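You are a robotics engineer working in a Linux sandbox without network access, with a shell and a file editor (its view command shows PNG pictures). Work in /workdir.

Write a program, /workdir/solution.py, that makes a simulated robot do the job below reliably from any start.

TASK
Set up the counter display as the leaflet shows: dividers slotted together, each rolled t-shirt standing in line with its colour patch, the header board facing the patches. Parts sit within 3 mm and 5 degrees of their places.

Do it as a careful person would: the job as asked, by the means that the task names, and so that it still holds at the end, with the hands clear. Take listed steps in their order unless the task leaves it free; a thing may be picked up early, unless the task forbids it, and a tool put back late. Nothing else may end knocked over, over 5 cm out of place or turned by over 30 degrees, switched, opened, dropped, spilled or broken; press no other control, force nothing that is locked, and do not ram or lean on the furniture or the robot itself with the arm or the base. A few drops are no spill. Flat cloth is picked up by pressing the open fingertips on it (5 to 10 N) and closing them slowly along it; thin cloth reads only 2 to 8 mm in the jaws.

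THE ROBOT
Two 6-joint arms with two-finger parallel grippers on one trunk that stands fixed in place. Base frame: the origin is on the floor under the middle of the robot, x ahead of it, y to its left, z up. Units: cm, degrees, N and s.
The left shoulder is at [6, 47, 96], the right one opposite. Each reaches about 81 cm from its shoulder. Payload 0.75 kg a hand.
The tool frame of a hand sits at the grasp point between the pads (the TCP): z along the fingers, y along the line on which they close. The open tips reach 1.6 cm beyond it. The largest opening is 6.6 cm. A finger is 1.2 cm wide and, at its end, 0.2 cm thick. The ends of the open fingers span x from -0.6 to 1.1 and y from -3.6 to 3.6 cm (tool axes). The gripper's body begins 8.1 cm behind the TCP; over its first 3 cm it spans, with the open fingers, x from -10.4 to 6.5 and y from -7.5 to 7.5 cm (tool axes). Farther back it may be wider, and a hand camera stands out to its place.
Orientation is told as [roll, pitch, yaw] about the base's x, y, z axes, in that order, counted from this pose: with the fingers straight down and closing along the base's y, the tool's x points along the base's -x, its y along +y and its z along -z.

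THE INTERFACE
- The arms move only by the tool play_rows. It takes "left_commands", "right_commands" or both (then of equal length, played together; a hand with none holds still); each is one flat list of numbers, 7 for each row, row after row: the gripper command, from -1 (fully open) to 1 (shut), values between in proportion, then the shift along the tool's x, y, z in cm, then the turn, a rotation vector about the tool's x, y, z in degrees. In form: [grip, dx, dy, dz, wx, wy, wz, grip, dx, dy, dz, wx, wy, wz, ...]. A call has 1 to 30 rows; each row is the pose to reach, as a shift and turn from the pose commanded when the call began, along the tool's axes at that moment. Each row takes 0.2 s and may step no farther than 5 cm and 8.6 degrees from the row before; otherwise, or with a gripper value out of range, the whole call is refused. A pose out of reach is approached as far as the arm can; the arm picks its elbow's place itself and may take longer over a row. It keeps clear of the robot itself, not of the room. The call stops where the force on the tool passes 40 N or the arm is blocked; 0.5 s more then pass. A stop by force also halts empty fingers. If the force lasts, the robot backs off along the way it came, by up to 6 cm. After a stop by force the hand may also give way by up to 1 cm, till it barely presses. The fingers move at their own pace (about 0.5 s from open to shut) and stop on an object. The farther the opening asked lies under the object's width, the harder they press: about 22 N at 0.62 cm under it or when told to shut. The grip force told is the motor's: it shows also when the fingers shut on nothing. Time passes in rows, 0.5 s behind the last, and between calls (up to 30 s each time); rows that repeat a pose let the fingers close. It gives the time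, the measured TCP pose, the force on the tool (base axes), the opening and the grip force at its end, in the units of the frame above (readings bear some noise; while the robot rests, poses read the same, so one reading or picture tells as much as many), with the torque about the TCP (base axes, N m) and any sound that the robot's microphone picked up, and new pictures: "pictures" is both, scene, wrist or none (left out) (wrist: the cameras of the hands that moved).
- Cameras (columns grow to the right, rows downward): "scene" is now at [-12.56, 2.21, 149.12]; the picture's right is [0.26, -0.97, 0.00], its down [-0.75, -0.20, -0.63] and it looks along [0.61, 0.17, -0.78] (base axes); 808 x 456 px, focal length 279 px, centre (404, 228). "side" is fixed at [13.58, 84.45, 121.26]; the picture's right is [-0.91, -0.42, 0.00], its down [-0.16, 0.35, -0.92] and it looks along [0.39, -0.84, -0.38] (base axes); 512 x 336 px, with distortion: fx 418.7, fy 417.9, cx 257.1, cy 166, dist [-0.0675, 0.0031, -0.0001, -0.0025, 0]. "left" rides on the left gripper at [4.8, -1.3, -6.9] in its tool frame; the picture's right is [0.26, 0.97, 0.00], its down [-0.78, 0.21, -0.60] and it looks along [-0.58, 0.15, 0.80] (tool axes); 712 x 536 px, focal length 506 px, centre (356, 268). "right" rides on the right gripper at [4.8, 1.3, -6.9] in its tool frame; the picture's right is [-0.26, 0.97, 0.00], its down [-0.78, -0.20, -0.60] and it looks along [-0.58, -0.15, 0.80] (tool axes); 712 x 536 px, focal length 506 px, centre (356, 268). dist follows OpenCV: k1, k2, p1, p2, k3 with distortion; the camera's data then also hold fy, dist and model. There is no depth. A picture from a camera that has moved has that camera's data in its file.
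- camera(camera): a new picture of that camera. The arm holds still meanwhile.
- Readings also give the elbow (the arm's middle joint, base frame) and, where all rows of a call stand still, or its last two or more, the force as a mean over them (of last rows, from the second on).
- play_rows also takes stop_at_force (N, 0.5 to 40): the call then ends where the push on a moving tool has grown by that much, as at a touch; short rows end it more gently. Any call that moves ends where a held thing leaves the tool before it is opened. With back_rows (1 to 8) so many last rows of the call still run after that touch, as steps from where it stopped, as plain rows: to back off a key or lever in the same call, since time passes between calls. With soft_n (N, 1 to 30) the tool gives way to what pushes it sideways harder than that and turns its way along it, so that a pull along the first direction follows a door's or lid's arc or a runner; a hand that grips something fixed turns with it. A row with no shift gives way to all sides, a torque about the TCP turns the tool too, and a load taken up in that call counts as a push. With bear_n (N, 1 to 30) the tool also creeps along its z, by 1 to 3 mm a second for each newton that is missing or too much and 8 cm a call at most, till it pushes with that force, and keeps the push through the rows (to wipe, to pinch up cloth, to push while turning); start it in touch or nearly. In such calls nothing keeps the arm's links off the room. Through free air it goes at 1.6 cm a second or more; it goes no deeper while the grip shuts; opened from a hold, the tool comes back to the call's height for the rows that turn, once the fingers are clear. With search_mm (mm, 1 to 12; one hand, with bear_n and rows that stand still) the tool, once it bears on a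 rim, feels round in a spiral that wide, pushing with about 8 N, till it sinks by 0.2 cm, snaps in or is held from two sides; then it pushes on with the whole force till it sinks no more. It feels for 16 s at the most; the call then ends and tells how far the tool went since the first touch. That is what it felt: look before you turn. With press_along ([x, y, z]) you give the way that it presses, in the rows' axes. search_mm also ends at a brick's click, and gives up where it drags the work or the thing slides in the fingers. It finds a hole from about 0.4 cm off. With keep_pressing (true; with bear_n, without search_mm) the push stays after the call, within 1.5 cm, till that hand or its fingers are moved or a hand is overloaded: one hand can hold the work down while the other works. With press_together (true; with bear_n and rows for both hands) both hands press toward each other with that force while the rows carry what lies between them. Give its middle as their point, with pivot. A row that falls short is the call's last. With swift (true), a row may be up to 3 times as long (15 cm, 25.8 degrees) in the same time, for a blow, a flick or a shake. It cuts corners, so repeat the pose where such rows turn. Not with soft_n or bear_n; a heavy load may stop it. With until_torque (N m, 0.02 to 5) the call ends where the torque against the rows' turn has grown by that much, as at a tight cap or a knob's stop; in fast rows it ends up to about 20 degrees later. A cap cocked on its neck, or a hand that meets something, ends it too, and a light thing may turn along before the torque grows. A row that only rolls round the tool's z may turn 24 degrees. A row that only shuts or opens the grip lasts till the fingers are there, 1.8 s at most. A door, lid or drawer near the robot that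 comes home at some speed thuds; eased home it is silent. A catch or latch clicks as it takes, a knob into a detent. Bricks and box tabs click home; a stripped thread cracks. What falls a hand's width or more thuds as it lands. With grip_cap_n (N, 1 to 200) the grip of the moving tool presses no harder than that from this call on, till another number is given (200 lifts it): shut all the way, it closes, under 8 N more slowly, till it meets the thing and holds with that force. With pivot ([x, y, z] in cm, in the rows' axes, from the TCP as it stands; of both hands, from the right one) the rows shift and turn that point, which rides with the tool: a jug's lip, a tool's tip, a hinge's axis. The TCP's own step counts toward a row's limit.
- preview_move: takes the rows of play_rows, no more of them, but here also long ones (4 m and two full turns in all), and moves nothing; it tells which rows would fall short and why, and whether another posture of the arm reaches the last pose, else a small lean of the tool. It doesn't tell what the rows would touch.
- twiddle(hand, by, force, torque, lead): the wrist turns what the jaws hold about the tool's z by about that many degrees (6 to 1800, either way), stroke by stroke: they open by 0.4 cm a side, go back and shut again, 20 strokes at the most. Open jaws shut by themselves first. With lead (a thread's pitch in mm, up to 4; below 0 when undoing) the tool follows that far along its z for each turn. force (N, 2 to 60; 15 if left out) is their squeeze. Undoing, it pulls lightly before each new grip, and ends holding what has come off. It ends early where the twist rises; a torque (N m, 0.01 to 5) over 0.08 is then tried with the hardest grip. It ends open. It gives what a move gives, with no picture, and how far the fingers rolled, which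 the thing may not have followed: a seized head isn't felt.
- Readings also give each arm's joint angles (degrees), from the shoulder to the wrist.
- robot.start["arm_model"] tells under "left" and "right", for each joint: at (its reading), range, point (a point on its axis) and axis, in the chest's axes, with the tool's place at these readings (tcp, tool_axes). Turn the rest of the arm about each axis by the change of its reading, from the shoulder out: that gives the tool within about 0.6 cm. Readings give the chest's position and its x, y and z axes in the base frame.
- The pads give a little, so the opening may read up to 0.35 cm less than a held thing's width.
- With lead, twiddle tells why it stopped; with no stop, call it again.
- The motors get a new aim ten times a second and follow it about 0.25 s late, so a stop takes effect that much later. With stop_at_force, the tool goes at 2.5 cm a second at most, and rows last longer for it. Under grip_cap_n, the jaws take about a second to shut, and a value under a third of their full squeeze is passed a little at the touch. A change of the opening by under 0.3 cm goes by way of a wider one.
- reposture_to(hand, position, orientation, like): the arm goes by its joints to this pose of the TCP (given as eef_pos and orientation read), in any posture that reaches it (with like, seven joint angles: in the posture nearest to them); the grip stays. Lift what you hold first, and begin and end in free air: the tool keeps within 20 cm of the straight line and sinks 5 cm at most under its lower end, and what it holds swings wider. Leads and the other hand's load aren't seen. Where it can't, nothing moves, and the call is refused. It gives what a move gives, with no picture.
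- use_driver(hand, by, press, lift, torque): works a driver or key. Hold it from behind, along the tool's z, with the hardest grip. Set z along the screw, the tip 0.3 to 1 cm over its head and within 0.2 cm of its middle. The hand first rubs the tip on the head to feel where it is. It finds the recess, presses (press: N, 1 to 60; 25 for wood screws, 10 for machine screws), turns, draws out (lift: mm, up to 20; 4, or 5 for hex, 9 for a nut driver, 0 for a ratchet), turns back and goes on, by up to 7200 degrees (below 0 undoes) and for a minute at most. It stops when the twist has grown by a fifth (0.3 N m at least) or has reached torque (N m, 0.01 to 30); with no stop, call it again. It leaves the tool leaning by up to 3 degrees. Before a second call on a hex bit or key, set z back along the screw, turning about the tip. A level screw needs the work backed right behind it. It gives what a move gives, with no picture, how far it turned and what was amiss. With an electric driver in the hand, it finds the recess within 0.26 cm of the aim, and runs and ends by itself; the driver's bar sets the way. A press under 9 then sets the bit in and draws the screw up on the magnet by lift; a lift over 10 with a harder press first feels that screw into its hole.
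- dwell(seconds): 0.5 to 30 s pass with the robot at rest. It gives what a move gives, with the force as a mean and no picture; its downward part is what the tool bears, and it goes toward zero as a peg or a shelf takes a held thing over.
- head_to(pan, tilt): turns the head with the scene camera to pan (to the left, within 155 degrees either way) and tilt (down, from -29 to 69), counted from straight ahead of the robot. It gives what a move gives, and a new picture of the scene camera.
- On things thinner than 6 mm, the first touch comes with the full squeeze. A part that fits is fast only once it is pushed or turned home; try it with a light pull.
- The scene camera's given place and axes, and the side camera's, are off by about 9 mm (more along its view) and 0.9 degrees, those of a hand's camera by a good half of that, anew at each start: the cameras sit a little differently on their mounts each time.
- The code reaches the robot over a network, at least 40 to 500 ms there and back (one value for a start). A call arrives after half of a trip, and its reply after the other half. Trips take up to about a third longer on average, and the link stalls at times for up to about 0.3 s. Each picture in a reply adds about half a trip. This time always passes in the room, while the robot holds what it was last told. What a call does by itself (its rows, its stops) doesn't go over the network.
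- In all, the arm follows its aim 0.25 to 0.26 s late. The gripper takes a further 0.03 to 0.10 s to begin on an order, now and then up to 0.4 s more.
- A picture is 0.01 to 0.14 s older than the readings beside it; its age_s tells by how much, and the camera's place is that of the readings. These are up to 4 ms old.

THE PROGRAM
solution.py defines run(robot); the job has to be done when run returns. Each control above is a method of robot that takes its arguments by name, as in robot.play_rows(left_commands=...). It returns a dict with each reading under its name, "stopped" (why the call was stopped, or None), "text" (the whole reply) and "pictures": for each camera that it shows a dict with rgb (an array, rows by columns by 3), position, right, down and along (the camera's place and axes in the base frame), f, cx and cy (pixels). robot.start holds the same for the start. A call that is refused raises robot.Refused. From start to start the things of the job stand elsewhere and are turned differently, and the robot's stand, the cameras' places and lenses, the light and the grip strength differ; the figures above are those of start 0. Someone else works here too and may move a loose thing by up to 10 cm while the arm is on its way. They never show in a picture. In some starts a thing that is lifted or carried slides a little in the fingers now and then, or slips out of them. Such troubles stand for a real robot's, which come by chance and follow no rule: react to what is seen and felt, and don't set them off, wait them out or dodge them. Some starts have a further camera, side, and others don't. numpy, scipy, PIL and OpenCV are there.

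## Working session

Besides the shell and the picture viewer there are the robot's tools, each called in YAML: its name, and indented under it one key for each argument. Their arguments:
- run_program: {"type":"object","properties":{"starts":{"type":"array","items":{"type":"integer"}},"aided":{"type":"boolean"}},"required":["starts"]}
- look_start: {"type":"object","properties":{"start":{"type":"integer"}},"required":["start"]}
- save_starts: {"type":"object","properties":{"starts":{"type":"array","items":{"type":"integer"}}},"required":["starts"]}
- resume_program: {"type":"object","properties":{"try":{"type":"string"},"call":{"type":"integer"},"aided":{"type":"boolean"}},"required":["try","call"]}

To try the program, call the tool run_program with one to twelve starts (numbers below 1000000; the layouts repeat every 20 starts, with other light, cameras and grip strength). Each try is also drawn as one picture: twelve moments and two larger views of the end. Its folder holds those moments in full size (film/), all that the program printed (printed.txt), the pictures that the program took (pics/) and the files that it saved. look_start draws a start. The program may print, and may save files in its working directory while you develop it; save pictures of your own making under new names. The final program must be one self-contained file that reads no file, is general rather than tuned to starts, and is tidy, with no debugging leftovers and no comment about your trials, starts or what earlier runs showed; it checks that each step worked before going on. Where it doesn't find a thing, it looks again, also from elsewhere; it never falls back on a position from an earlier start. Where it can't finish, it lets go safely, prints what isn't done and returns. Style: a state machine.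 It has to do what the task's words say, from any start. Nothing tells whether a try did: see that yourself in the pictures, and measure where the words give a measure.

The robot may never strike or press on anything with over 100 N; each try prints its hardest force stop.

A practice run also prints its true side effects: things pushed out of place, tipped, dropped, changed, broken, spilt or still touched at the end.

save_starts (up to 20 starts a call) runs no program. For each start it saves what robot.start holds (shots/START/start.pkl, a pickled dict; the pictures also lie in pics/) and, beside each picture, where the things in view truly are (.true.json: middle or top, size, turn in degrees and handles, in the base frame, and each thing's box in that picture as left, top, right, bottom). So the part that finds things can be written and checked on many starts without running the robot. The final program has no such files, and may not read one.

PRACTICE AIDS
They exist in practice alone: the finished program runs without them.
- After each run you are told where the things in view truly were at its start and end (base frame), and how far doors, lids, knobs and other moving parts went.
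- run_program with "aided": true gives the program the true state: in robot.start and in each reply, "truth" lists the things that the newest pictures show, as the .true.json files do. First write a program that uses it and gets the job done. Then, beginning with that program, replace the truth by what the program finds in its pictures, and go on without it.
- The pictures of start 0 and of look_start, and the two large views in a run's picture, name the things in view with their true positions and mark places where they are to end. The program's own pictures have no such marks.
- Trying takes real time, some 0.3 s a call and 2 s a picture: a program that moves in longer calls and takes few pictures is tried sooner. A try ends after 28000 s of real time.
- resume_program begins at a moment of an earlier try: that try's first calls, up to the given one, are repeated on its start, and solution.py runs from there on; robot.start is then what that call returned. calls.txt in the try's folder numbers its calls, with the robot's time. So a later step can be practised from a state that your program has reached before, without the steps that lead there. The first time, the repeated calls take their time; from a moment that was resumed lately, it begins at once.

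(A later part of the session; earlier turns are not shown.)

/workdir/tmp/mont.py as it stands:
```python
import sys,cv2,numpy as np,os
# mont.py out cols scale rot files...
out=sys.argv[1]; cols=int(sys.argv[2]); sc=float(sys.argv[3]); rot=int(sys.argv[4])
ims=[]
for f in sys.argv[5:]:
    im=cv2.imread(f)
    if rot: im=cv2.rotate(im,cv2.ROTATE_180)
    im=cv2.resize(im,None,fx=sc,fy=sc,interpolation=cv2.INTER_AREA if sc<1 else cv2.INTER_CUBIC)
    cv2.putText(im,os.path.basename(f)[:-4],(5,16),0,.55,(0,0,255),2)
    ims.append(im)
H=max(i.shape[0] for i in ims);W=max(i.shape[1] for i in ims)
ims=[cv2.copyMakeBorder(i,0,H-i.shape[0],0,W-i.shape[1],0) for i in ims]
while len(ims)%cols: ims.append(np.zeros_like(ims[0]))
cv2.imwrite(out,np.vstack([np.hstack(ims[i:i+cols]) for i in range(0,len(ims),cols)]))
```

```bash
cd /workdir; for s in 1 2 3; do echo "--- $s"; grep -v '^ *[0-9]* end\| found\|^ 2[0-9]  look [0-9]\{1,2\} . cam 0.0[0-2] tr[^ ]* [0-9.]*s$' runs/008_start$s/trace.txt | tail -5; done; echo; grep -v 'settle\| look \| found\| end ' runs/008_start0/trace.txt | cut -c1-200 | grep -v 'carry ->\|grasp ->' | sed 's/tray .*//' 
```

```text
--- 1
115  look 115 r cam 0.00 tr:0.96/791 sh:0.95/99 [0.00 0.00 0.02 0.29 -0.03 -0.00] 0.4s
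115  look 114 l cam 0.01 tr:0.95/130 sh:1.00/46 he:0.56/27 [-0.00 -0.00 0.01 0.03 -0.07 -0.06] 0.4s
115 placed short divider [[0.95 99] [1.00 46]] [0.06 0.55] [-0.02 0.06 -0.04 0.52 0.04 -0.18]
115 choose -> finish t=403
115 finish -> None t=403
--- 2
112  look 112 r cam 0.00 tr:0.93/765 sh:0.87/100 [-0.04 0.02 -0.01 0.45 0.22 0.03] 0.5s
112  look 111 l cam 0.01 tr:0.93/135 sh:0.18/49 sh:0.97/64 he:0.55/22 [0.03 -0.00 -0.06 -0.57 -0.13 -0.11] 0.6s
112 placed short divider [[0.87 100] [0.97 64]] [0.12 0.40] [-0.02 -0.13 -0.02 -0.21 0.12 -0.31]
112 choose -> finish t=433
112 finish -> None t=433
--- 3
111  look 111 r cam 0.00 tr:0.97/707 sh:0.88/99 [0.02 -0.00 -0.00 0.32 0.28 0.11] 0.5s
111  look 110 l cam 0.02 tr:0.94/176 sh:0.98/64 [-0.02 -0.04 -0.00 -0.51 -0.15 -0.07] 0.4s
111 placed short divider [[0.88 99] [0.98 64]] [0.08 0.22] [-0.07 -0.06 0.02 -0.03 0.21 0.06]
111 choose -> finish t=400
111 finish -> None t=400

  3 find_
 24 survey -> choose t=114
 24 == plan left lo [43.89 32.62 75.12] -> [53.94 3.58 75.78] cost 3.41 tilt 30 grip [-0.00 1.79 5.10] yaw [-90.17 -90.33] str [37.93 57.27]
 34 down 4.67 tool [-0.04 0.04 -0.12 0.16 0.29 -0.16] part [-0.05 0.02 -0.04 0.11 0.06 -0.05] 
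 36 down 3.17 tool [-0.04 0.10 -0.11 0.11 0.24 0.10] part [-0.04 0.09 -0.09 0.01 0.07 -0.01] 
 38 down 1.50 tool [-0.01 0.09 0.01 0.24 0.18 -0.18] part [-0.00 0.08 0.02 0.16 0.05 -0.01] 
 40 down -0.05 tool [0.00 0.01 0.02 -0.13 -0.03 -0.20] part [-0.02 -0.00 0.02 -0.24 0.05 -0.18] 
 40 insert -> release t=189 w 0.21
 44 placed long divider [[0.94 145] [0.95 84]] [0.07 0.50] [-0.07 0.03 -0.03 -0.11 0.49 -0.05]
 44 == plan left lo [59.52 32.55 75.11] -> [48.63 3.63 75.78] cost 11.84 tilt 45 grip [-0.00 7.57 5.49] yaw [-90.46 -90.37] str [54.00 47.70]
 55 down 4.67 tool [-0.05 0.11 -0.01 -0.14 0.24 0.21] part [0.01 0.13 -0.04 0.06 0.03 0.21] 
 57 down 3.17 tool [0.03 -0.00 -0.01 0.15 -0.25 -0.30] part [0.01 -0.05 0.01 -0.09 -0.22 -0.27] 
 59 down 1.50 tool [-0.04 0.08 0.03 -0.06 0.09 -0.09] part [-0.03 0.03 0.10 -0.12 -0.20 -0.17] 
 61 down -0.05 tool [-0.01 -0.12 0.30 -0.13 -0.34 -0.12] part [-0.01 -0.11 0.32 -0.14 -0.35 -0.16] 
 61 insert -> release t=253 w 0.21
 65 placed long divider [[0.84 185] [0.86 123]] [0.07 0.27] [-0.06 -0.06 -0.02 -0.05 0.26 0.00]
 65 == plan left sh [38.68 32.69 75.14] -> [51.30 8.94 75.78] cost 1.85 tilt 10 grip [0.00 -0.10 5.14] yaw [-90.36 -0.32] str [34.52 56.53]
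 79 down 4.67 tool [-0.03 -0.06 0.01 -0.04 -0.21 -0.21] part [-0.00 -0.05 -0.04 0.06 -0.21 -0.09] 
 81 down 3.17 tool [0.06 0.04 -0.00 -0.14 -0.08 -0.03] part [0.04 0.04 0.00 -0.01 -0.09 -0.04] 
 83 down 1.50 tool [0.01 -0.04 0.33 -0.03 -0.17 -0.17] part [0.09 -0.07 0.20 -0.08 -0.25 -0.17] 
 85 down -0.05 tool [-0.01 0.12 0.07 0.20 0.06 0.06] part [-0.04 0.14 0.09 0.23 0.04 0.06] 
 85 insert -> release t=317 w 0.21
 89 placed short divider [[0.92 100] [1.00 48]] [0.14 0.33] [-0.02 0.15 -0.03 0.32 -0.02 -0.04]
 89 == plan left sh [49.09 32.61 75.15] -> [51.28 3.64 75.78] cost 3.06 tilt 25 grip [-0.00 -0.81 5.12] yaw [-90.33 -0.32] str [43.49 57.18]
104 down 4.67 tool [-0.02 0.06 -0.18 0.19 -0.04 -0.13] part [-0.02 0.08 -0.15 0.24 -0.13 -0.07] 
106 down 3.17 tool [-0.02 0.09 0.19 0.11 0.08 0.17] part [-0.02 0.09 0.18 0.19 0.14 0.17] 
108 down 1.50 tool [-0.02 -0.01 -0.08 0.29 -0.07 -0.03] part [-0.03 0.02 -0.05 0.33 0.20 0.11] 
110 down -0.05 tool [0.02 0.03 0.04 0.09 -0.12 0.03] part [0.03 0.01 0.02 0.04 -0.19 -0.07] 
110 insert -> release t=386 w 0.21
114 placed short divider [[0.88 99] [0.97 63]] [0.10 0.42] [-0.04 0.06 -0.06 -0.24 0.01 -0.34]
114 == plan left sh [54.30 32.57 75.14] -> [51.24 -1.66 75.78] cost 5.24 tilt 25 grip [-0.00 -4.69 5.12] yaw [-90.22 -0.32] str [48.17 58.04]
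126 down 4.67 tool [0.03 -0.07 -0.21 -0.05 -0.07 -0.10] part [0.09 -0.08 -0.13 -0.04 -0.49 -0.09] 
128 down 3.17 tool [0.01 0.08 -0.22 0.20 0.11 -0.02] part [-0.06 0.07 -0.31 0.16 0.89 -0.09] 
130 down 1.50 tool [-0.04 -0.04 -0.04 0.04 -0.07 -0.14] part [-0.10 -0.09 -0.04 -0.16 0.00 0.05] 
132 down -0.05 tool [0.04 -0.03 0.05 0.00 -0.16 -0.02] part [0.06 -0.03 0.05 0.07 0.36 -0.15] 
132 insert -> release t=448 w 0.21
136 placed short divider [[0.94 86] [1.00 71]] [0.12 0.22] [0.08 0.03 -0.08 -0.14 0.01 -0.16]
136 == plan right t-0 [61.33 -29.61 75.18] -> [38.50 0.00 75.18] cost 0.23 tilt 8 grip [0.14 0.00 8.23] yaw [-0.00 60.00] str [56.27 55.16]
152 down -0.05 tool [0.21 0.09 0.09 0.31 -0.32 0.13] part [0.27 0.18 0.09 0.43 -0.34 0.13] 
152 insert -> release t=501 w 4.26
156 placed t-shirt [[0.96 102] [1.00 75]] [0.31 0.15] [0.27 0.17 0.01 0.13 -0.07 0.13]
156 == plan left t-0 [38.77 0.17 75.20] -> [56.59 11.53 75.78] cost 1.10 tilt 16 grip [-0.01 0.00 8.24] yaw [-39.87 -30.27] str [52.02 56.48]
169 down 4.37 tool [-0.03 -0.02 -0.16 -0.03 -0.03 -0.11] part [-0.09 0.02 -0.30 0.62 1.06 -0.09] 
171 down -0.05 tool [0.04 -0.04 0.11 -0.21 -0.32 -0.12] part [0.09 -0.07 0.11 -0.76 -1.29 -0.16] 
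171 insert -> release t=550 w 4.24
175 placed t-shirt [[0.80 50] [0.92 66]] [0.15 1.17] [0.19 -0.14 0.01 -0.55 -1.03 -0.16]
175 == plan right t-0 [61.37 -21.80 75.17] -> [38.50 0.00 75.18] cost 0.57 tilt 12 grip [0.06 0.00 8.24] yaw [30.00 60.00] str [57.53 53.70]
188 down -0.05 tool [-0.15 -0.06 0.07 -0.04 0.32 -0.09] part [-0.19 -0.02 0.09 0.06 0.38 -0.14] 
188 insert -> release t=596 w 4.24
192 placed t-shirt [[1.00 102] [1.00 64]] [0.18 0.23] [-0.17 -0.01 0.01 0.23 -0.02 -0.14]
192 == plan left t-0 [38.33 -0.01 75.19] -> [51.29 11.56 75.78] cost 0.29 tilt 8 grip [0.14 0.00 8.23] yaw [-50.14 -30.28] str [54.70 55.18]
206 down 4.37 tool [0.01 0.10 -0.35 0.18 0.38 0.00] part [-0.03 0.12 -0.41 -0.24 -0.41 0.04] 
208 down -0.05 tool [-0.08 0.02 0.12 0.01 0.04 -0.07] part [-0.05 -0.01 0.18 -0.03 -0.02 -0.07] 
208 insert -> release t=647 w 4.24
212 placed t-shirt [[0.88 50] [0.98 54]] [0.05 0.36] [-0.02 -0.03 0.04 -0.36 0.01 -0.07]
212 == plan right t-0 [61.42 -13.98 75.18] -> [46.02 11.62 75.78] cost 6.49 tilt 40 grip [-0.48 0.00 8.14] yaw [70.00 49.66] str [55.27 57.99]
226 down 4.37 tool [0.06 0.07 0.10 0.34 -0.22 0.00] part [0.08 0.11 0.12 0.35 -0.09 -0.07] 
228 down -0.05 tool [0.09 0.08 0.28 0.31 -0.39 0.14] part [0.11 0.09 0.25 0.03 -0.15 0.16] 
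228 insert -> release t=700 w 4.26
232 placed t-shirt [[0.87 54] [0.93 45]] [0.19 0.12] [0.11 0.15 0.01 0.09 0.09 0.16]
232 == plan left t-1 [41.39 -13.84 75.22] -> [56.57 6.22 75.78] cost 5.75 tilt 36 grip [-0.40 0.00 8.17] yaw [-60.00 -80.27] str [58.10 56.31]
244 down 4.37 tool [0.11 -0.03 0.16 -0.03 -0.19 0.13] part [0.10 -0.01 0.05 -0.12 -0.18 0.08] 
246 down -0.05 tool [0.09 -0.06 0.10 -0.18 -0.17 0.13] part [0.12 -0.13 0.08 -0.44 -0.24 0.12] 
246 insert -> release t=751 w 4.22
250 placed t-shirt [[0.88 50] [0.90 42]] [0.16 0.37] [0.15 -0.10 -0.02 -0.36 -0.10 0.13]
250 == plan right t-1 [61.29 -37.42 75.16] -> [51.30 6.29 75.78] cost 5.11 tilt 40 grip [-0.48 0.00 8.14] yaw [40.00 49.69] str [45.54 56.90]
266 down 4.37 tool [0.02 -0.01 -0.25 0.07 -0.16 -0.06] part [0.01 -0.06 -0.31 -0.30 0.17 -0.08] 
268 down -0.05 tool [0.13 0.13 0.21 0.21 -0.15 -0.07] part [0.08 0.11 0.26 -0.32 0.31 -0.08] 
268 insert -> release t=808 w 4.22
272 placed t-shirt [[0.83 52] [1.00 47]] [0.26 0.43] [0.13 0.19 0.01 -0.04 0.42 -0.09]
272 == plan right t-1 [51.41 6.46 75.80] -> [51.27 6.27 75.78] cost 7.57 tilt 40 grip [-0.48 0.00 8.14] yaw [49.67 49.75] str [57.23 56.87]
284 down 4.37 tool [0.01 0.03 0.39 0.16 -0.23 0.12] part [0.02 -0.05 0.33 -0.29 0.02 0.11] 
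286 down -0.05 tool [0.00 0.12 0.38 0.28 0.06 0.05] part [-0.05 0.09 0.46 -0.19 0.44 0.04] 
286 insert -> release t=850 w 4.22
290 placed t-shirt [[0.73 51] [0.98 45]] [0.14 0.67] [-0.02 0.11 0.03 -0.25 0.62 0.04]
290 == plan right t-1 [51.31 -29.54 75.19] -> [45.97 6.29 75.78] cost 3.42 tilt 32 grip [-0.33 0.00 8.19] yaw [0.00 39.76] str [39.18 56.43]
301 down 4.37 tool [-0.05 -0.05 -0.08 -0.33 0.17 0.11] part [-0.10 -0.13 -0.07 -0.64 0.61 0.09] 
303 down -0.05 tool [0.05 0.08 0.05 0.07 -0.02 0.16] part [-0.07 0.02 0.09 -0.50 0.79 0.09] 
303 insert -> release t=893 w 4.24
307 placed t-shirt [[0.81 53] [1.00 49]] [0.12 0.89] [-0.05 0.10 0.02 -0.31 0.84 0.09]
307 == plan right t-2 [41.27 -37.32 75.14] -> [56.55 0.94 75.78] cost 4.79 tilt 40 grip [-0.48 0.00 8.14] yaw [20.00 49.77] str [23.78 56.75]
320 down 4.37 tool [-0.01 0.19 0.13 -0.14 -0.35 0.76] part [0.00 0.10 0.09 0.08 -0.54 0.74] 
322 down -0.05 tool [0.11 0.05 0.17 -0.19 -0.39 0.23] part [0.28 0.22 0.17 0.17 -0.46 0.09] 
322 insert -> release t=945 w 4.26
326 placed t-shirt [[0.73 48] [0.91 45]] [0.22 1.01] [0.16 0.25 -0.01 0.81 -0.60 0.10]
326 == plan right t-2 [51.28 -37.36 75.15] -> [51.24 0.95 75.78] cost 2.79 tilt 32 grip [-0.33 0.00 8.19] yaw [10.00 39.76] str [35.99 55.52]
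339 down 4.37 tool [-0.02 -0.08 0.24 -0.01 0.26 -0.23] part [-0.07 -0.09 0.26 -0.27 0.56 -0.22] 
341 down -0.05 tool [0.12 0.07 0.31 0.09 -0.14 -0.08] part [0.11 0.06 0.35 0.00 0.01 -0.10] 
341 insert -> release t=995 w 4.22
345 placed t-shirt [[0.84 51] [0.98 48]] [0.14 0.14] [0.06 0.13 0.01 0.10 0.10 -0.10]
345 == plan right t-2 [41.31 -29.48 75.19] -> [45.95 0.99 75.78] cost 1.69 tilt 20 grip [-0.09 0.00 8.24] yaw [30.00 49.77] str [33.40 56.11]
357 down 4.37 tool [-0.06 -0.09 -0.05 -0.36 0.15 0.11] part [-0.08 -0.17 -0.01 -0.67 0.39 0.10] 
359 down -0.05 tool [0.07 0.07 0.13 0.13 -0.10 -0.18] part [0.05 0.05 0.15 -0.10 0.10 -0.19] 
359 insert -> release t=1044 w 4.24
363 placed t-shirt [[0.91 44] [0.98 61]] [0.18 0.27] [0.12 0.11 -0.01 -0.20 0.18 -0.20]
363 == plan right t-3 [41.35 -21.67 75.21] -> [56.53 -4.35 75.78] cost 3.07 tilt 32 grip [-0.33 0.00 8.19] yaw [40.00 39.81] str [33.20 55.65]
373 down 4.37 tool [0.24 0.00 0.26 0.31 -0.39 -0.07] part [0.28 0.01 0.27 -0.04 0.01 -0.08] 
375 down -0.05 tool [0.11 0.01 0.20 0.03 -0.12 -0.09] part [0.05 0.02 0.19 -0.02 0.13 -0.14] 
375 insert -> release t=1086 w 4.26
379 placed t-shirt [[0.86 42] [0.96 53]] [0.13 0.39] [0.09 0.04 -0.03 -0.25 0.30 -0.14]
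379 == plan right t-3 [51.37 -21.73 75.19] -> [51.22 -4.34 75.78] cost 1.56 tilt 20 grip [-0.09 0.00 8.24] yaw [30.00 39.77] str [45.78 55.89]
390 down 4.37 tool [0.03 -0.03 -0.24 -0.24 0.06 -0.00] part [-0.03 -0.09 -0.26 -0.51 0.47 -0.07] 
392 down -0.05 tool [0.12 -0.16 -0.01 -0.11 -0.07 -0.23] part [-0.02 -0.21 0.09 -0.53 0.72 -0.29] 
392 insert -> release t=1130 w 4.22
396 placed t-shirt [[0.93 43] [0.97 59]] [0.17 0.64] [0.02 -0.20 0.01 -0.55 0.33 -0.29]
396 == plan right t-3 [51.38 -13.92 75.20] -> [45.93 -4.30 75.78] cost 1.15 tilt 16 grip [-0.01 0.00 8.24] yaw [40.00 39.78] str [51.45 53.68]
410 down 4.37 tool [-0.02 -0.10 0.00 -0.29 0.09 -0.09] part [-0.07 -0.16 -0.08 -0.46 0.36 -0.11] 
412 down -0.05 tool [0.07 0.01 0.12 0.07 -0.16 0.12] part [0.06 -0.00 0.20 -0.13 0.10 0.13] 
412 insert -> release t=1178 w 4.24
416 placed t-shirt [[0.95 43] [0.96 67]] [0.16 0.22] [0.16 0.03 0.01 -0.21 -0.07 0.13]
416 == plan left he [64.68 32.54 75.17] -> [59.27 3.59 75.78] cost 8.28 tilt 65 grip [-0.00 4.37 15.64] yaw [-90.42 -90.22] str [59.33 57.18]
430 down 4.67 tool [0.10 -0.00 -0.25 0.06 -0.04 0.06] part [0.05 0.01 -0.30 0.04 0.11 0.03] 
432 down 3.17 tool [0.06 -0.02 -0.16 -0.03 -0.05 0.10] part [0.04 -0.10 -0.26 -0.32 0.05 0.08] 
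434 down 1.50 tool [-0.02 -0.05 -0.04 -0.05 -0.18 -0.35] part [0.01 0.03 -0.04 0.22 -0.08 -0.38] 
436 down -0.05 tool [0.10 0.01 -0.04 -0.09 -0.13 0.08] part [0.20 0.02 0.07 0.11 -0.33 0.01] 
436 insert -> release t=1245 w 0.21
440 placed header board [[0.91 121] [0.91 101]] [0.17 0.50] [0.22 0.00 -0.05 0.08 -0.41 0.27]
440 == plan left he [64.68 32.54 75.17] -> [59.27 3.59 75.78] cost 8.28 tilt 65 grip [-0.00 4.37 15.64] yaw [-90.42 -90.22] str [59.33 57.18]
440 finish -> None t=1254 w 2.62
```

View /workdir/runs/008_start0/film.png

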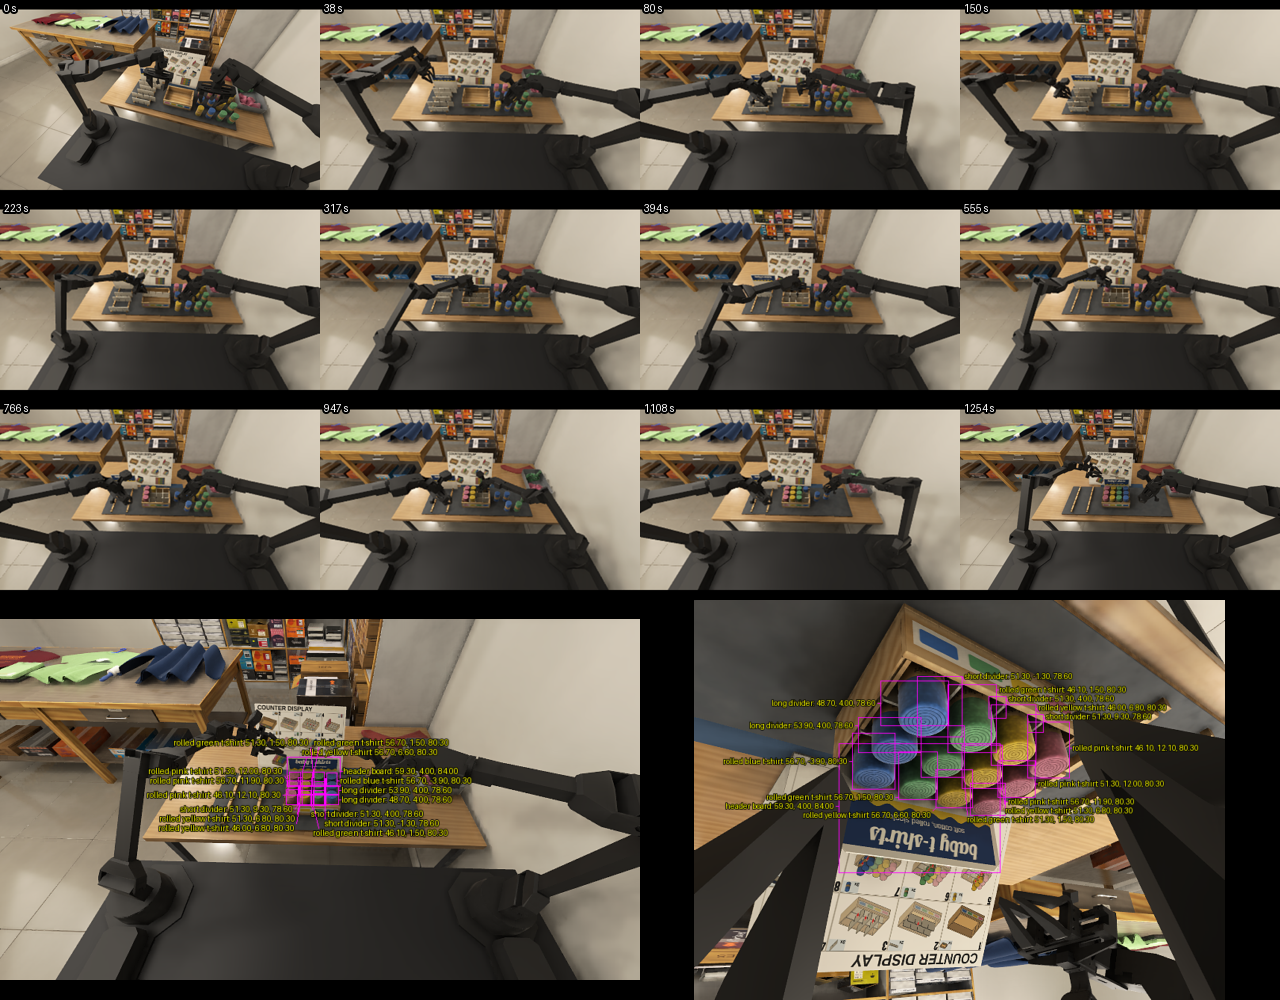

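```bash
cd /workdir && for s in 1 2 3; do echo "--- $s"; grep ' found' runs/008_start$s/trace.txt | cut -c1-120| grep -v 't-shirt.* 0\.[89][0-9] [0-9.]* [0-3]$\|t-shirt.* 1.00 [0-9.]* [0-3]$'; grep 'plan\|down\|placed' runs/008_start$s/trace.txt | sed 's/tool \[[^]]*\]//' | cut -c1-170; grep -c ' end t-' runs/008_start$s/trace.txt;  done; python tmp/mont.py tmp/m.png 3 0.7 0 runs/008_start1/ov/{012,013,014}.jpg runs/008_start3/ov/{012,013,014}.jpg runs/008_start3/ov/{021,022,023}.jpg
```

```text
--- 1
 25 found long divider [58.18 33.18 75.20] 0.52 296.83 0.86 857.00 None
 25 found long divider [42.52 33.22 75.19] 0.12 291.18 0.86 816.00 None
 25 found short divider [47.76 33.21 75.21] -0.15 232.27 0.88 678.00 None
 25 found short divider [52.93 33.14 75.19] 0.05 228.96 0.87 678.00 None
 25 found header board [63.37 33.17 75.20] -0.03 178.35 0.84 700.00 None
 25 found short divider [78.04 -13.58 75.30] -82.52 -96.23 0.31 676.00 None
 25 found short divider [78.19 -13.81 75.37] 94.39 -114.84 0.30 616.00 None
 25 found short divider [77.19 -13.46 75.37] -65.77 -144.18 0.26 696.00 None
 25 found short divider [74.83 22.51 75.23] -88.31 -188.51 0.16 361.00 None
 25 == plan left lo [42.49 33.14 75.25] -> [52.72 4.15 75.87] cost 3.36 tilt 30 grip [-0.00 1.79 5.10] yaw [-90.02 -90.00] str [37.80 57.20]
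 39 down 4.67  part [0.04 -0.03 -0.13 0.21 0.07 0.06] tray [50.28 4.17 75.27] -0.07
 41 down 3.17  part [-0.02 0.10 -0.78 0.29 0.11 0.12] tray [50.28 4.17 75.27] -0.06
 43 down 1.50  part [0.04 0.10 -0.46 0.23 -0.06 0.01] tray [50.25 4.18 75.27] -0.02
 45 down -0.05  part [0.03 0.02 0.02 -0.02 0.15 0.04] tray [50.25 4.18 75.27] -0.03
 49 placed long divider [[0.94 137] [1.00 86]] [0.13 1.99] [0.21 0.06 -0.05 -0.03 -1.99 0.03]
 49 == plan left lo [58.12 33.16 75.21] -> [47.40 4.18 75.87] cost 11.82 tilt 45 grip [-0.00 7.57 5.49] yaw [-90.08 -90.00] str [53.91 47.61]
 62 down 4.67  part [0.01 0.08 -0.02 -0.01 0.12 0.08] tray [50.25 4.18 75.27] -0.01
 64 down 3.17  part [-0.01 -0.06 -0.06 0.03 -0.19 -0.11] tray [50.25 4.18 75.27] 0.01
 66 down 1.50  part [0.07 -0.05 0.06 -0.08 -0.24 -0.05] tray [50.25 4.19 75.27] 0.01
 68 down -0.05  part [0.07 0.03 0.03 -0.06 -0.12 -0.03] tray [50.25 4.19 75.27] 0.02
 72 placed long divider [[0.93 137] [0.89 123]] [0.03 0.40] [-0.00 -0.00 -0.02 -0.06 0.39 -0.01]
 72 == plan left sh [47.71 33.15 75.23] -> [50.06 9.48 75.87] cost 1.98 tilt 10 grip [0.00 -0.10 5.14] yaw [-90.01 0.02] str [44.35 56.49]
 83 down 4.67  part [0.09 -0.25 -0.15 -0.10 0.10 -0.11] tray [50.26 4.18 75.27] 0.00
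 85 down 3.17  part [0.06 -0.00 -0.30 0.17 -0.10 0.04] tray [50.25 4.18 75.27] 0.00
 87 down 1.50  part [0.13 0.05 -0.17 0.15 0.21 0.10] tray [50.26 4.18 75.27] -0.01
 89 down -0.05  part [-0.04 0.01 0.01 0.18 0.28 0.04] tray [50.26 4.18 75.27] -0.03
 93 placed short divider [[0.93 99] [0.97 65]] [0.07 0.18] [-0.04 -0.03 -0.05 -0.14 0.02 -0.12]
 93 == plan left sh [52.91 33.15 75.23] -> [50.06 4.18 75.87] cost 3.05 tilt 25 grip [-0.00 0.81 5.12] yaw [-90.01 0.01] str [48.55 57.15]
105 down 4.67  part [0.00 0.05 -0.25 0.23 -0.07 0.07] tray [50.25 4.19 75.27] 0.03
107 down 3.17  part [0.02 0.18 -0.14 0.18 -0.10 0.07] tray [50.25 4.19 75.27] 0.01
109 down 1.50  part [0.03 0.06 0.08 0.13 0.42 0.15] tray [50.24 4.19 75.27] 0.01
111 down -0.05  part [-0.02 0.05 -0.02 0.20 0.15 -0.12] tray [50.24 4.19 75.27] 0.01
115 placed short divider [[0.95 99] [1.00 46]] [0.06 0.55] [-0.02 0.06 -0.04 0.52 0.04 -0.18]
12
--- 2
 24 found long divider [59.92 33.06 75.14] -0.23 295.72 0.88 882.00 None
 24 found long divider [44.32 33.00 75.22] -0.01 274.48 0.88 774.00 None
 24 found short divider [49.49 33.09 75.24] -0.08 245.26 0.86 678.00 None
 24 found short divider [54.76 33.09 75.20] 0.29 237.51 0.88 678.00 None
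 24 found header board [65.20 33.08 75.24] -0.17 223.05 0.85 771.00 None
 24 found short divider [80.13 -27.03 75.26] 80.63 -1.24 0.50 395.00 None
 24 found short divider [78.17 -26.92 75.18] 85.93 -31.71 0.41 405.00 None
 24 found short divider [78.29 -17.94 75.35] -0.21 -39.62 0.42 575.00 None
 24 found short divider [71.12 37.06 75.31] -23.06 -96.73 1.00 26.00 None
 24 found short divider [69.97 34.56 75.20] -21.72 -98.31 nan 0.00 None
 24 found short divider [76.11 14.25 75.33] 74.51 -122.83 0.26 499.00 None
 24 found short divider [72.53 15.39 75.25] 48.94 -131.61 0.15 516.00 None
 24 == plan left lo [44.31 33.07 75.21] -> [54.48 4.06 75.84] cost 3.64 tilt 30 grip [-0.00 2.29 5.10] yaw [-90.14 -90.08] str [38.31 57.39]
 34 down 4.67  part [-0.02 0.11 -0.27 0.98 -0.04 0.16] tray [52.04 4.08 75.24] -0.16
 36 down 3.17  part [-0.04 0.08 -0.19 -0.03 0.02 0.04] tray [52.03 4.09 75.24] -0.14
 38 down 1.50  part [-0.00 0.10 -0.40 0.21 0.11 0.20] tray [52.00 4.11 75.24] -0.10
 40 down -0.05  part [0.02 0.12 0.05 0.05 -0.36 0.14] tray [52.00 4.11 75.24] -0.10
 44 placed long divider [[0.88 166] [0.92 99]] [0.11 0.56] [0.03 0.11 -0.03 -0.02 -0.56 0.00]
 44 == plan left lo [59.94 33.06 75.19] -> [49.15 4.12 75.84] cost 11.87 tilt 50 grip [-0.00 7.15 5.44] yaw [-90.20 -90.07] str [54.57 47.75]
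 57 down 4.67  part [-0.00 0.10 0.14 -0.12 0.10 0.13] tray [51.99 4.11 75.24] -0.08
 59 down 3.17  part [-0.01 0.01 -0.07 0.18 0.08 -0.04] tray [51.99 4.11 75.24] -0.07
 61 down 1.50  part [0.11 0.10 0.02 0.43 -0.11 0.21] tray [51.98 4.12 75.24] -0.03
 63 down -0.05  part [0.09 -0.03 0.25 -0.33 -0.29 -0.01] tray [51.97 4.12 75.24] -0.00
 67 placed long divider [[0.84 159] [0.89 138]] [0.10 0.42] [-0.05 -0.09 -0.02 -0.04 0.41 -0.03]
 67 == plan left sh [49.52 33.07 75.22] -> [51.79 9.41 75.84] cost 2.13 tilt 15 grip [0.00 -0.51 5.14] yaw [-90.13 -0.04] str [44.51 55.88]
 78 down 4.67  part [-0.08 0.04 0.05 0.33 0.08 -0.21] tray [52.00 4.12 75.24] -0.08
 80 down 3.17  part [0.02 0.12 -0.05 0.28 0.27 -0.17] tray [52.00 4.12 75.24] -0.07
 82 down 1.50  part [-0.07 0.09 0.03 0.32 0.13 -0.26] tray [52.00 4.11 75.24] -0.08
 84 down -0.05  part [-0.11 0.06 0.05 0.14 0.48 0.17] tray [51.99 4.12 75.24] -0.08
 88 placed short divider [[0.90 100] [0.96 67]] [0.11 0.34] [-0.09 0.03 -0.04 -0.31 0.07 -0.11]
 88 == plan left sh [54.73 33.07 75.22] -> [51.80 4.12 75.84] cost 3.29 tilt 25 grip [-0.00 0.81 5.12] yaw [-90.11 -0.02] str [49.02 57.50]
102 down 4.67  part [-0.04 -0.02 0.00 0.16 0.14 0.02] tray [51.99 4.12 75.24] -0.05
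104 down 3.17  part [0.06 -0.03 -0.06 -0.11 -0.19 -0.26] tray [51.99 4.12 75.24] -0.05
106 down 1.50  part [-0.07 -0.04 0.13 0.02 0.38 -0.04] tray [51.99 4.12 75.24] -0.06
108 down -0.05  part [-0.01 -0.16 0.10 -0.09 0.03 -0.24] tray [52.00 4.11 75.24] -0.03
112 placed short divider [[0.87 100] [0.97 64]] [0.12 0.40] [-0.02 -0.13 -0.02 -0.21 0.12 -0.31]
12
--- 3
 24 found long divider [59.33 33.36 75.43] 0.20 285.35 0.88 883.00 None
 24 found short divider [54.18 33.34 75.37] 0.70 215.78 0.87 678.00 None
 24 found long divider [43.73 33.15 75.46] 0.32 198.56 0.85 608.00 None
 24 found short divider [48.96 33.22 75.47] 0.50 184.08 0.88 526.00 None
 24 found header board [64.55 33.49 75.44] 0.58 171.19 0.78 738.00 None
 24 found short divider [78.64 2.68 75.49] -9.78 -39.16 0.41 563.00 None
 24 found short divider [75.11 -7.22 75.34] -76.78 -56.14 0.36 473.00 None
 24 found short divider [75.03 -7.32 75.41] -76.57 -60.68 0.37 476.00 None
 24 found short divider [70.11 36.42 75.34] -21.55 -80.13 0.98 47.00 None
 24 found short divider [70.33 17.35 75.44] 48.51 -102.03 0.15 428.00 None
 24 found short divider [72.50 23.00 75.31] -85.83 -155.81 0.34 295.00 None
 24 == plan left lo [43.77 33.19 75.40] -> [54.29 4.31 76.00] cost 3.40 tilt 30 grip [-0.00 1.79 5.10] yaw [-89.43 -89.38] str [37.82 57.25]
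 36 down 4.67  part [-0.01 0.04 -0.17 0.01 -0.08 -0.10] tray [51.85 4.29 75.40] 0.58
 38 down 3.17  part [-0.00 0.09 -0.15 0.18 0.05 0.02] tray [51.85 4.29 75.40] 0.57
 40 down 1.50  part [-0.02 0.07 -0.08 0.02 -0.17 -0.09] tray [51.84 4.29 75.40] 0.57
 42 down -0.05  part [0.06 -0.07 0.01 0.10 -0.26 0.06] tray [51.84 4.29 75.40] 0.56
 46 placed long divider [[0.93 137] [0.91 101]] [0.09 0.33] [-0.02 -0.09 -0.03 -0.09 0.23 -0.23]
 46 == plan left lo [59.38 33.37 75.35] -> [49.00 4.27 76.00] cost 11.87 tilt 50 grip [-0.00 7.15 5.44] yaw [-89.47 -89.42] str [54.05 47.36]
 57 down 4.67  part [0.09 0.14 0.12 0.00 -0.03 0.10] tray [51.84 4.29 75.40] 0.58
 59 down 3.17  part [0.04 -0.02 0.13 -0.04 -0.15 0.22] tray [51.85 4.30 75.40] 0.58
 61 down 1.50  part [0.08 0.09 0.14 0.15 0.02 0.06] tray [51.85 4.30 75.40] 0.59
 63 down -0.05  part [0.02 -0.07 0.28 -0.15 -0.38 -0.02] tray [51.85 4.30 75.40] 0.60
 67 placed long divider [[0.88 185] [0.92 165]] [0.09 0.14] [-0.02 -0.08 -0.00 0.02 -0.14 0.01]
 67 == plan left sh [48.99 33.25 75.38] -> [51.58 9.59 76.00] cost 2.02 tilt 10 grip [0.00 -0.10 5.14] yaw [-89.42 0.57] str [44.33 56.57]
 79 down 4.67  part [0.11 -0.06 0.02 -0.04 -0.40 -0.05] tray [51.84 4.30 75.40] 0.63
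 81 down 3.17  part [0.06 -0.10 -0.17 -0.15 0.01 0.02] tray [51.84 4.30 75.40] 0.62
 83 down 1.50  part [0.07 -0.10 0.12 -0.21 0.42 -0.09] tray [51.85 4.29 75.40] 0.58
 85 down -0.05  part [-0.07 -0.12 0.06 -0.12 0.15 0.00] tray [51.85 4.29 75.40] 0.57
 89 placed short divider [[0.93 98] [0.97 69]] [0.17 0.28] [-0.08 -0.15 -0.01 -0.13 -0.03 -0.24]
 89 == plan left sh [54.19 33.32 75.37] -> [51.65 4.29 76.00] cost 3.12 tilt 25 grip [-0.00 0.81 5.12] yaw [-89.44 0.63] str [48.52 57.25]
101 down 4.67  part [0.13 0.13 -0.19 0.24 -0.14 0.11] tray [51.84 4.28 75.40] 0.62
103 down 3.17  part [0.01 0.16 -0.12 0.39 -0.29 0.19] tray [51.84 4.29 75.40] 0.61
105 down 1.50  part [-0.06 0.10 0.15 0.18 0.37 0.28] tray [51.84 4.30 75.40] 0.62
107 down -0.05  part [-0.06 -0.01 0.08 0.16 0.08 0.02] tray [51.83 4.30 75.40] 0.62
111 placed short divider [[0.88 99] [0.98 64]] [0.08 0.22] [-0.07 -0.06 0.02 -0.03 0.21 0.06]
12
```

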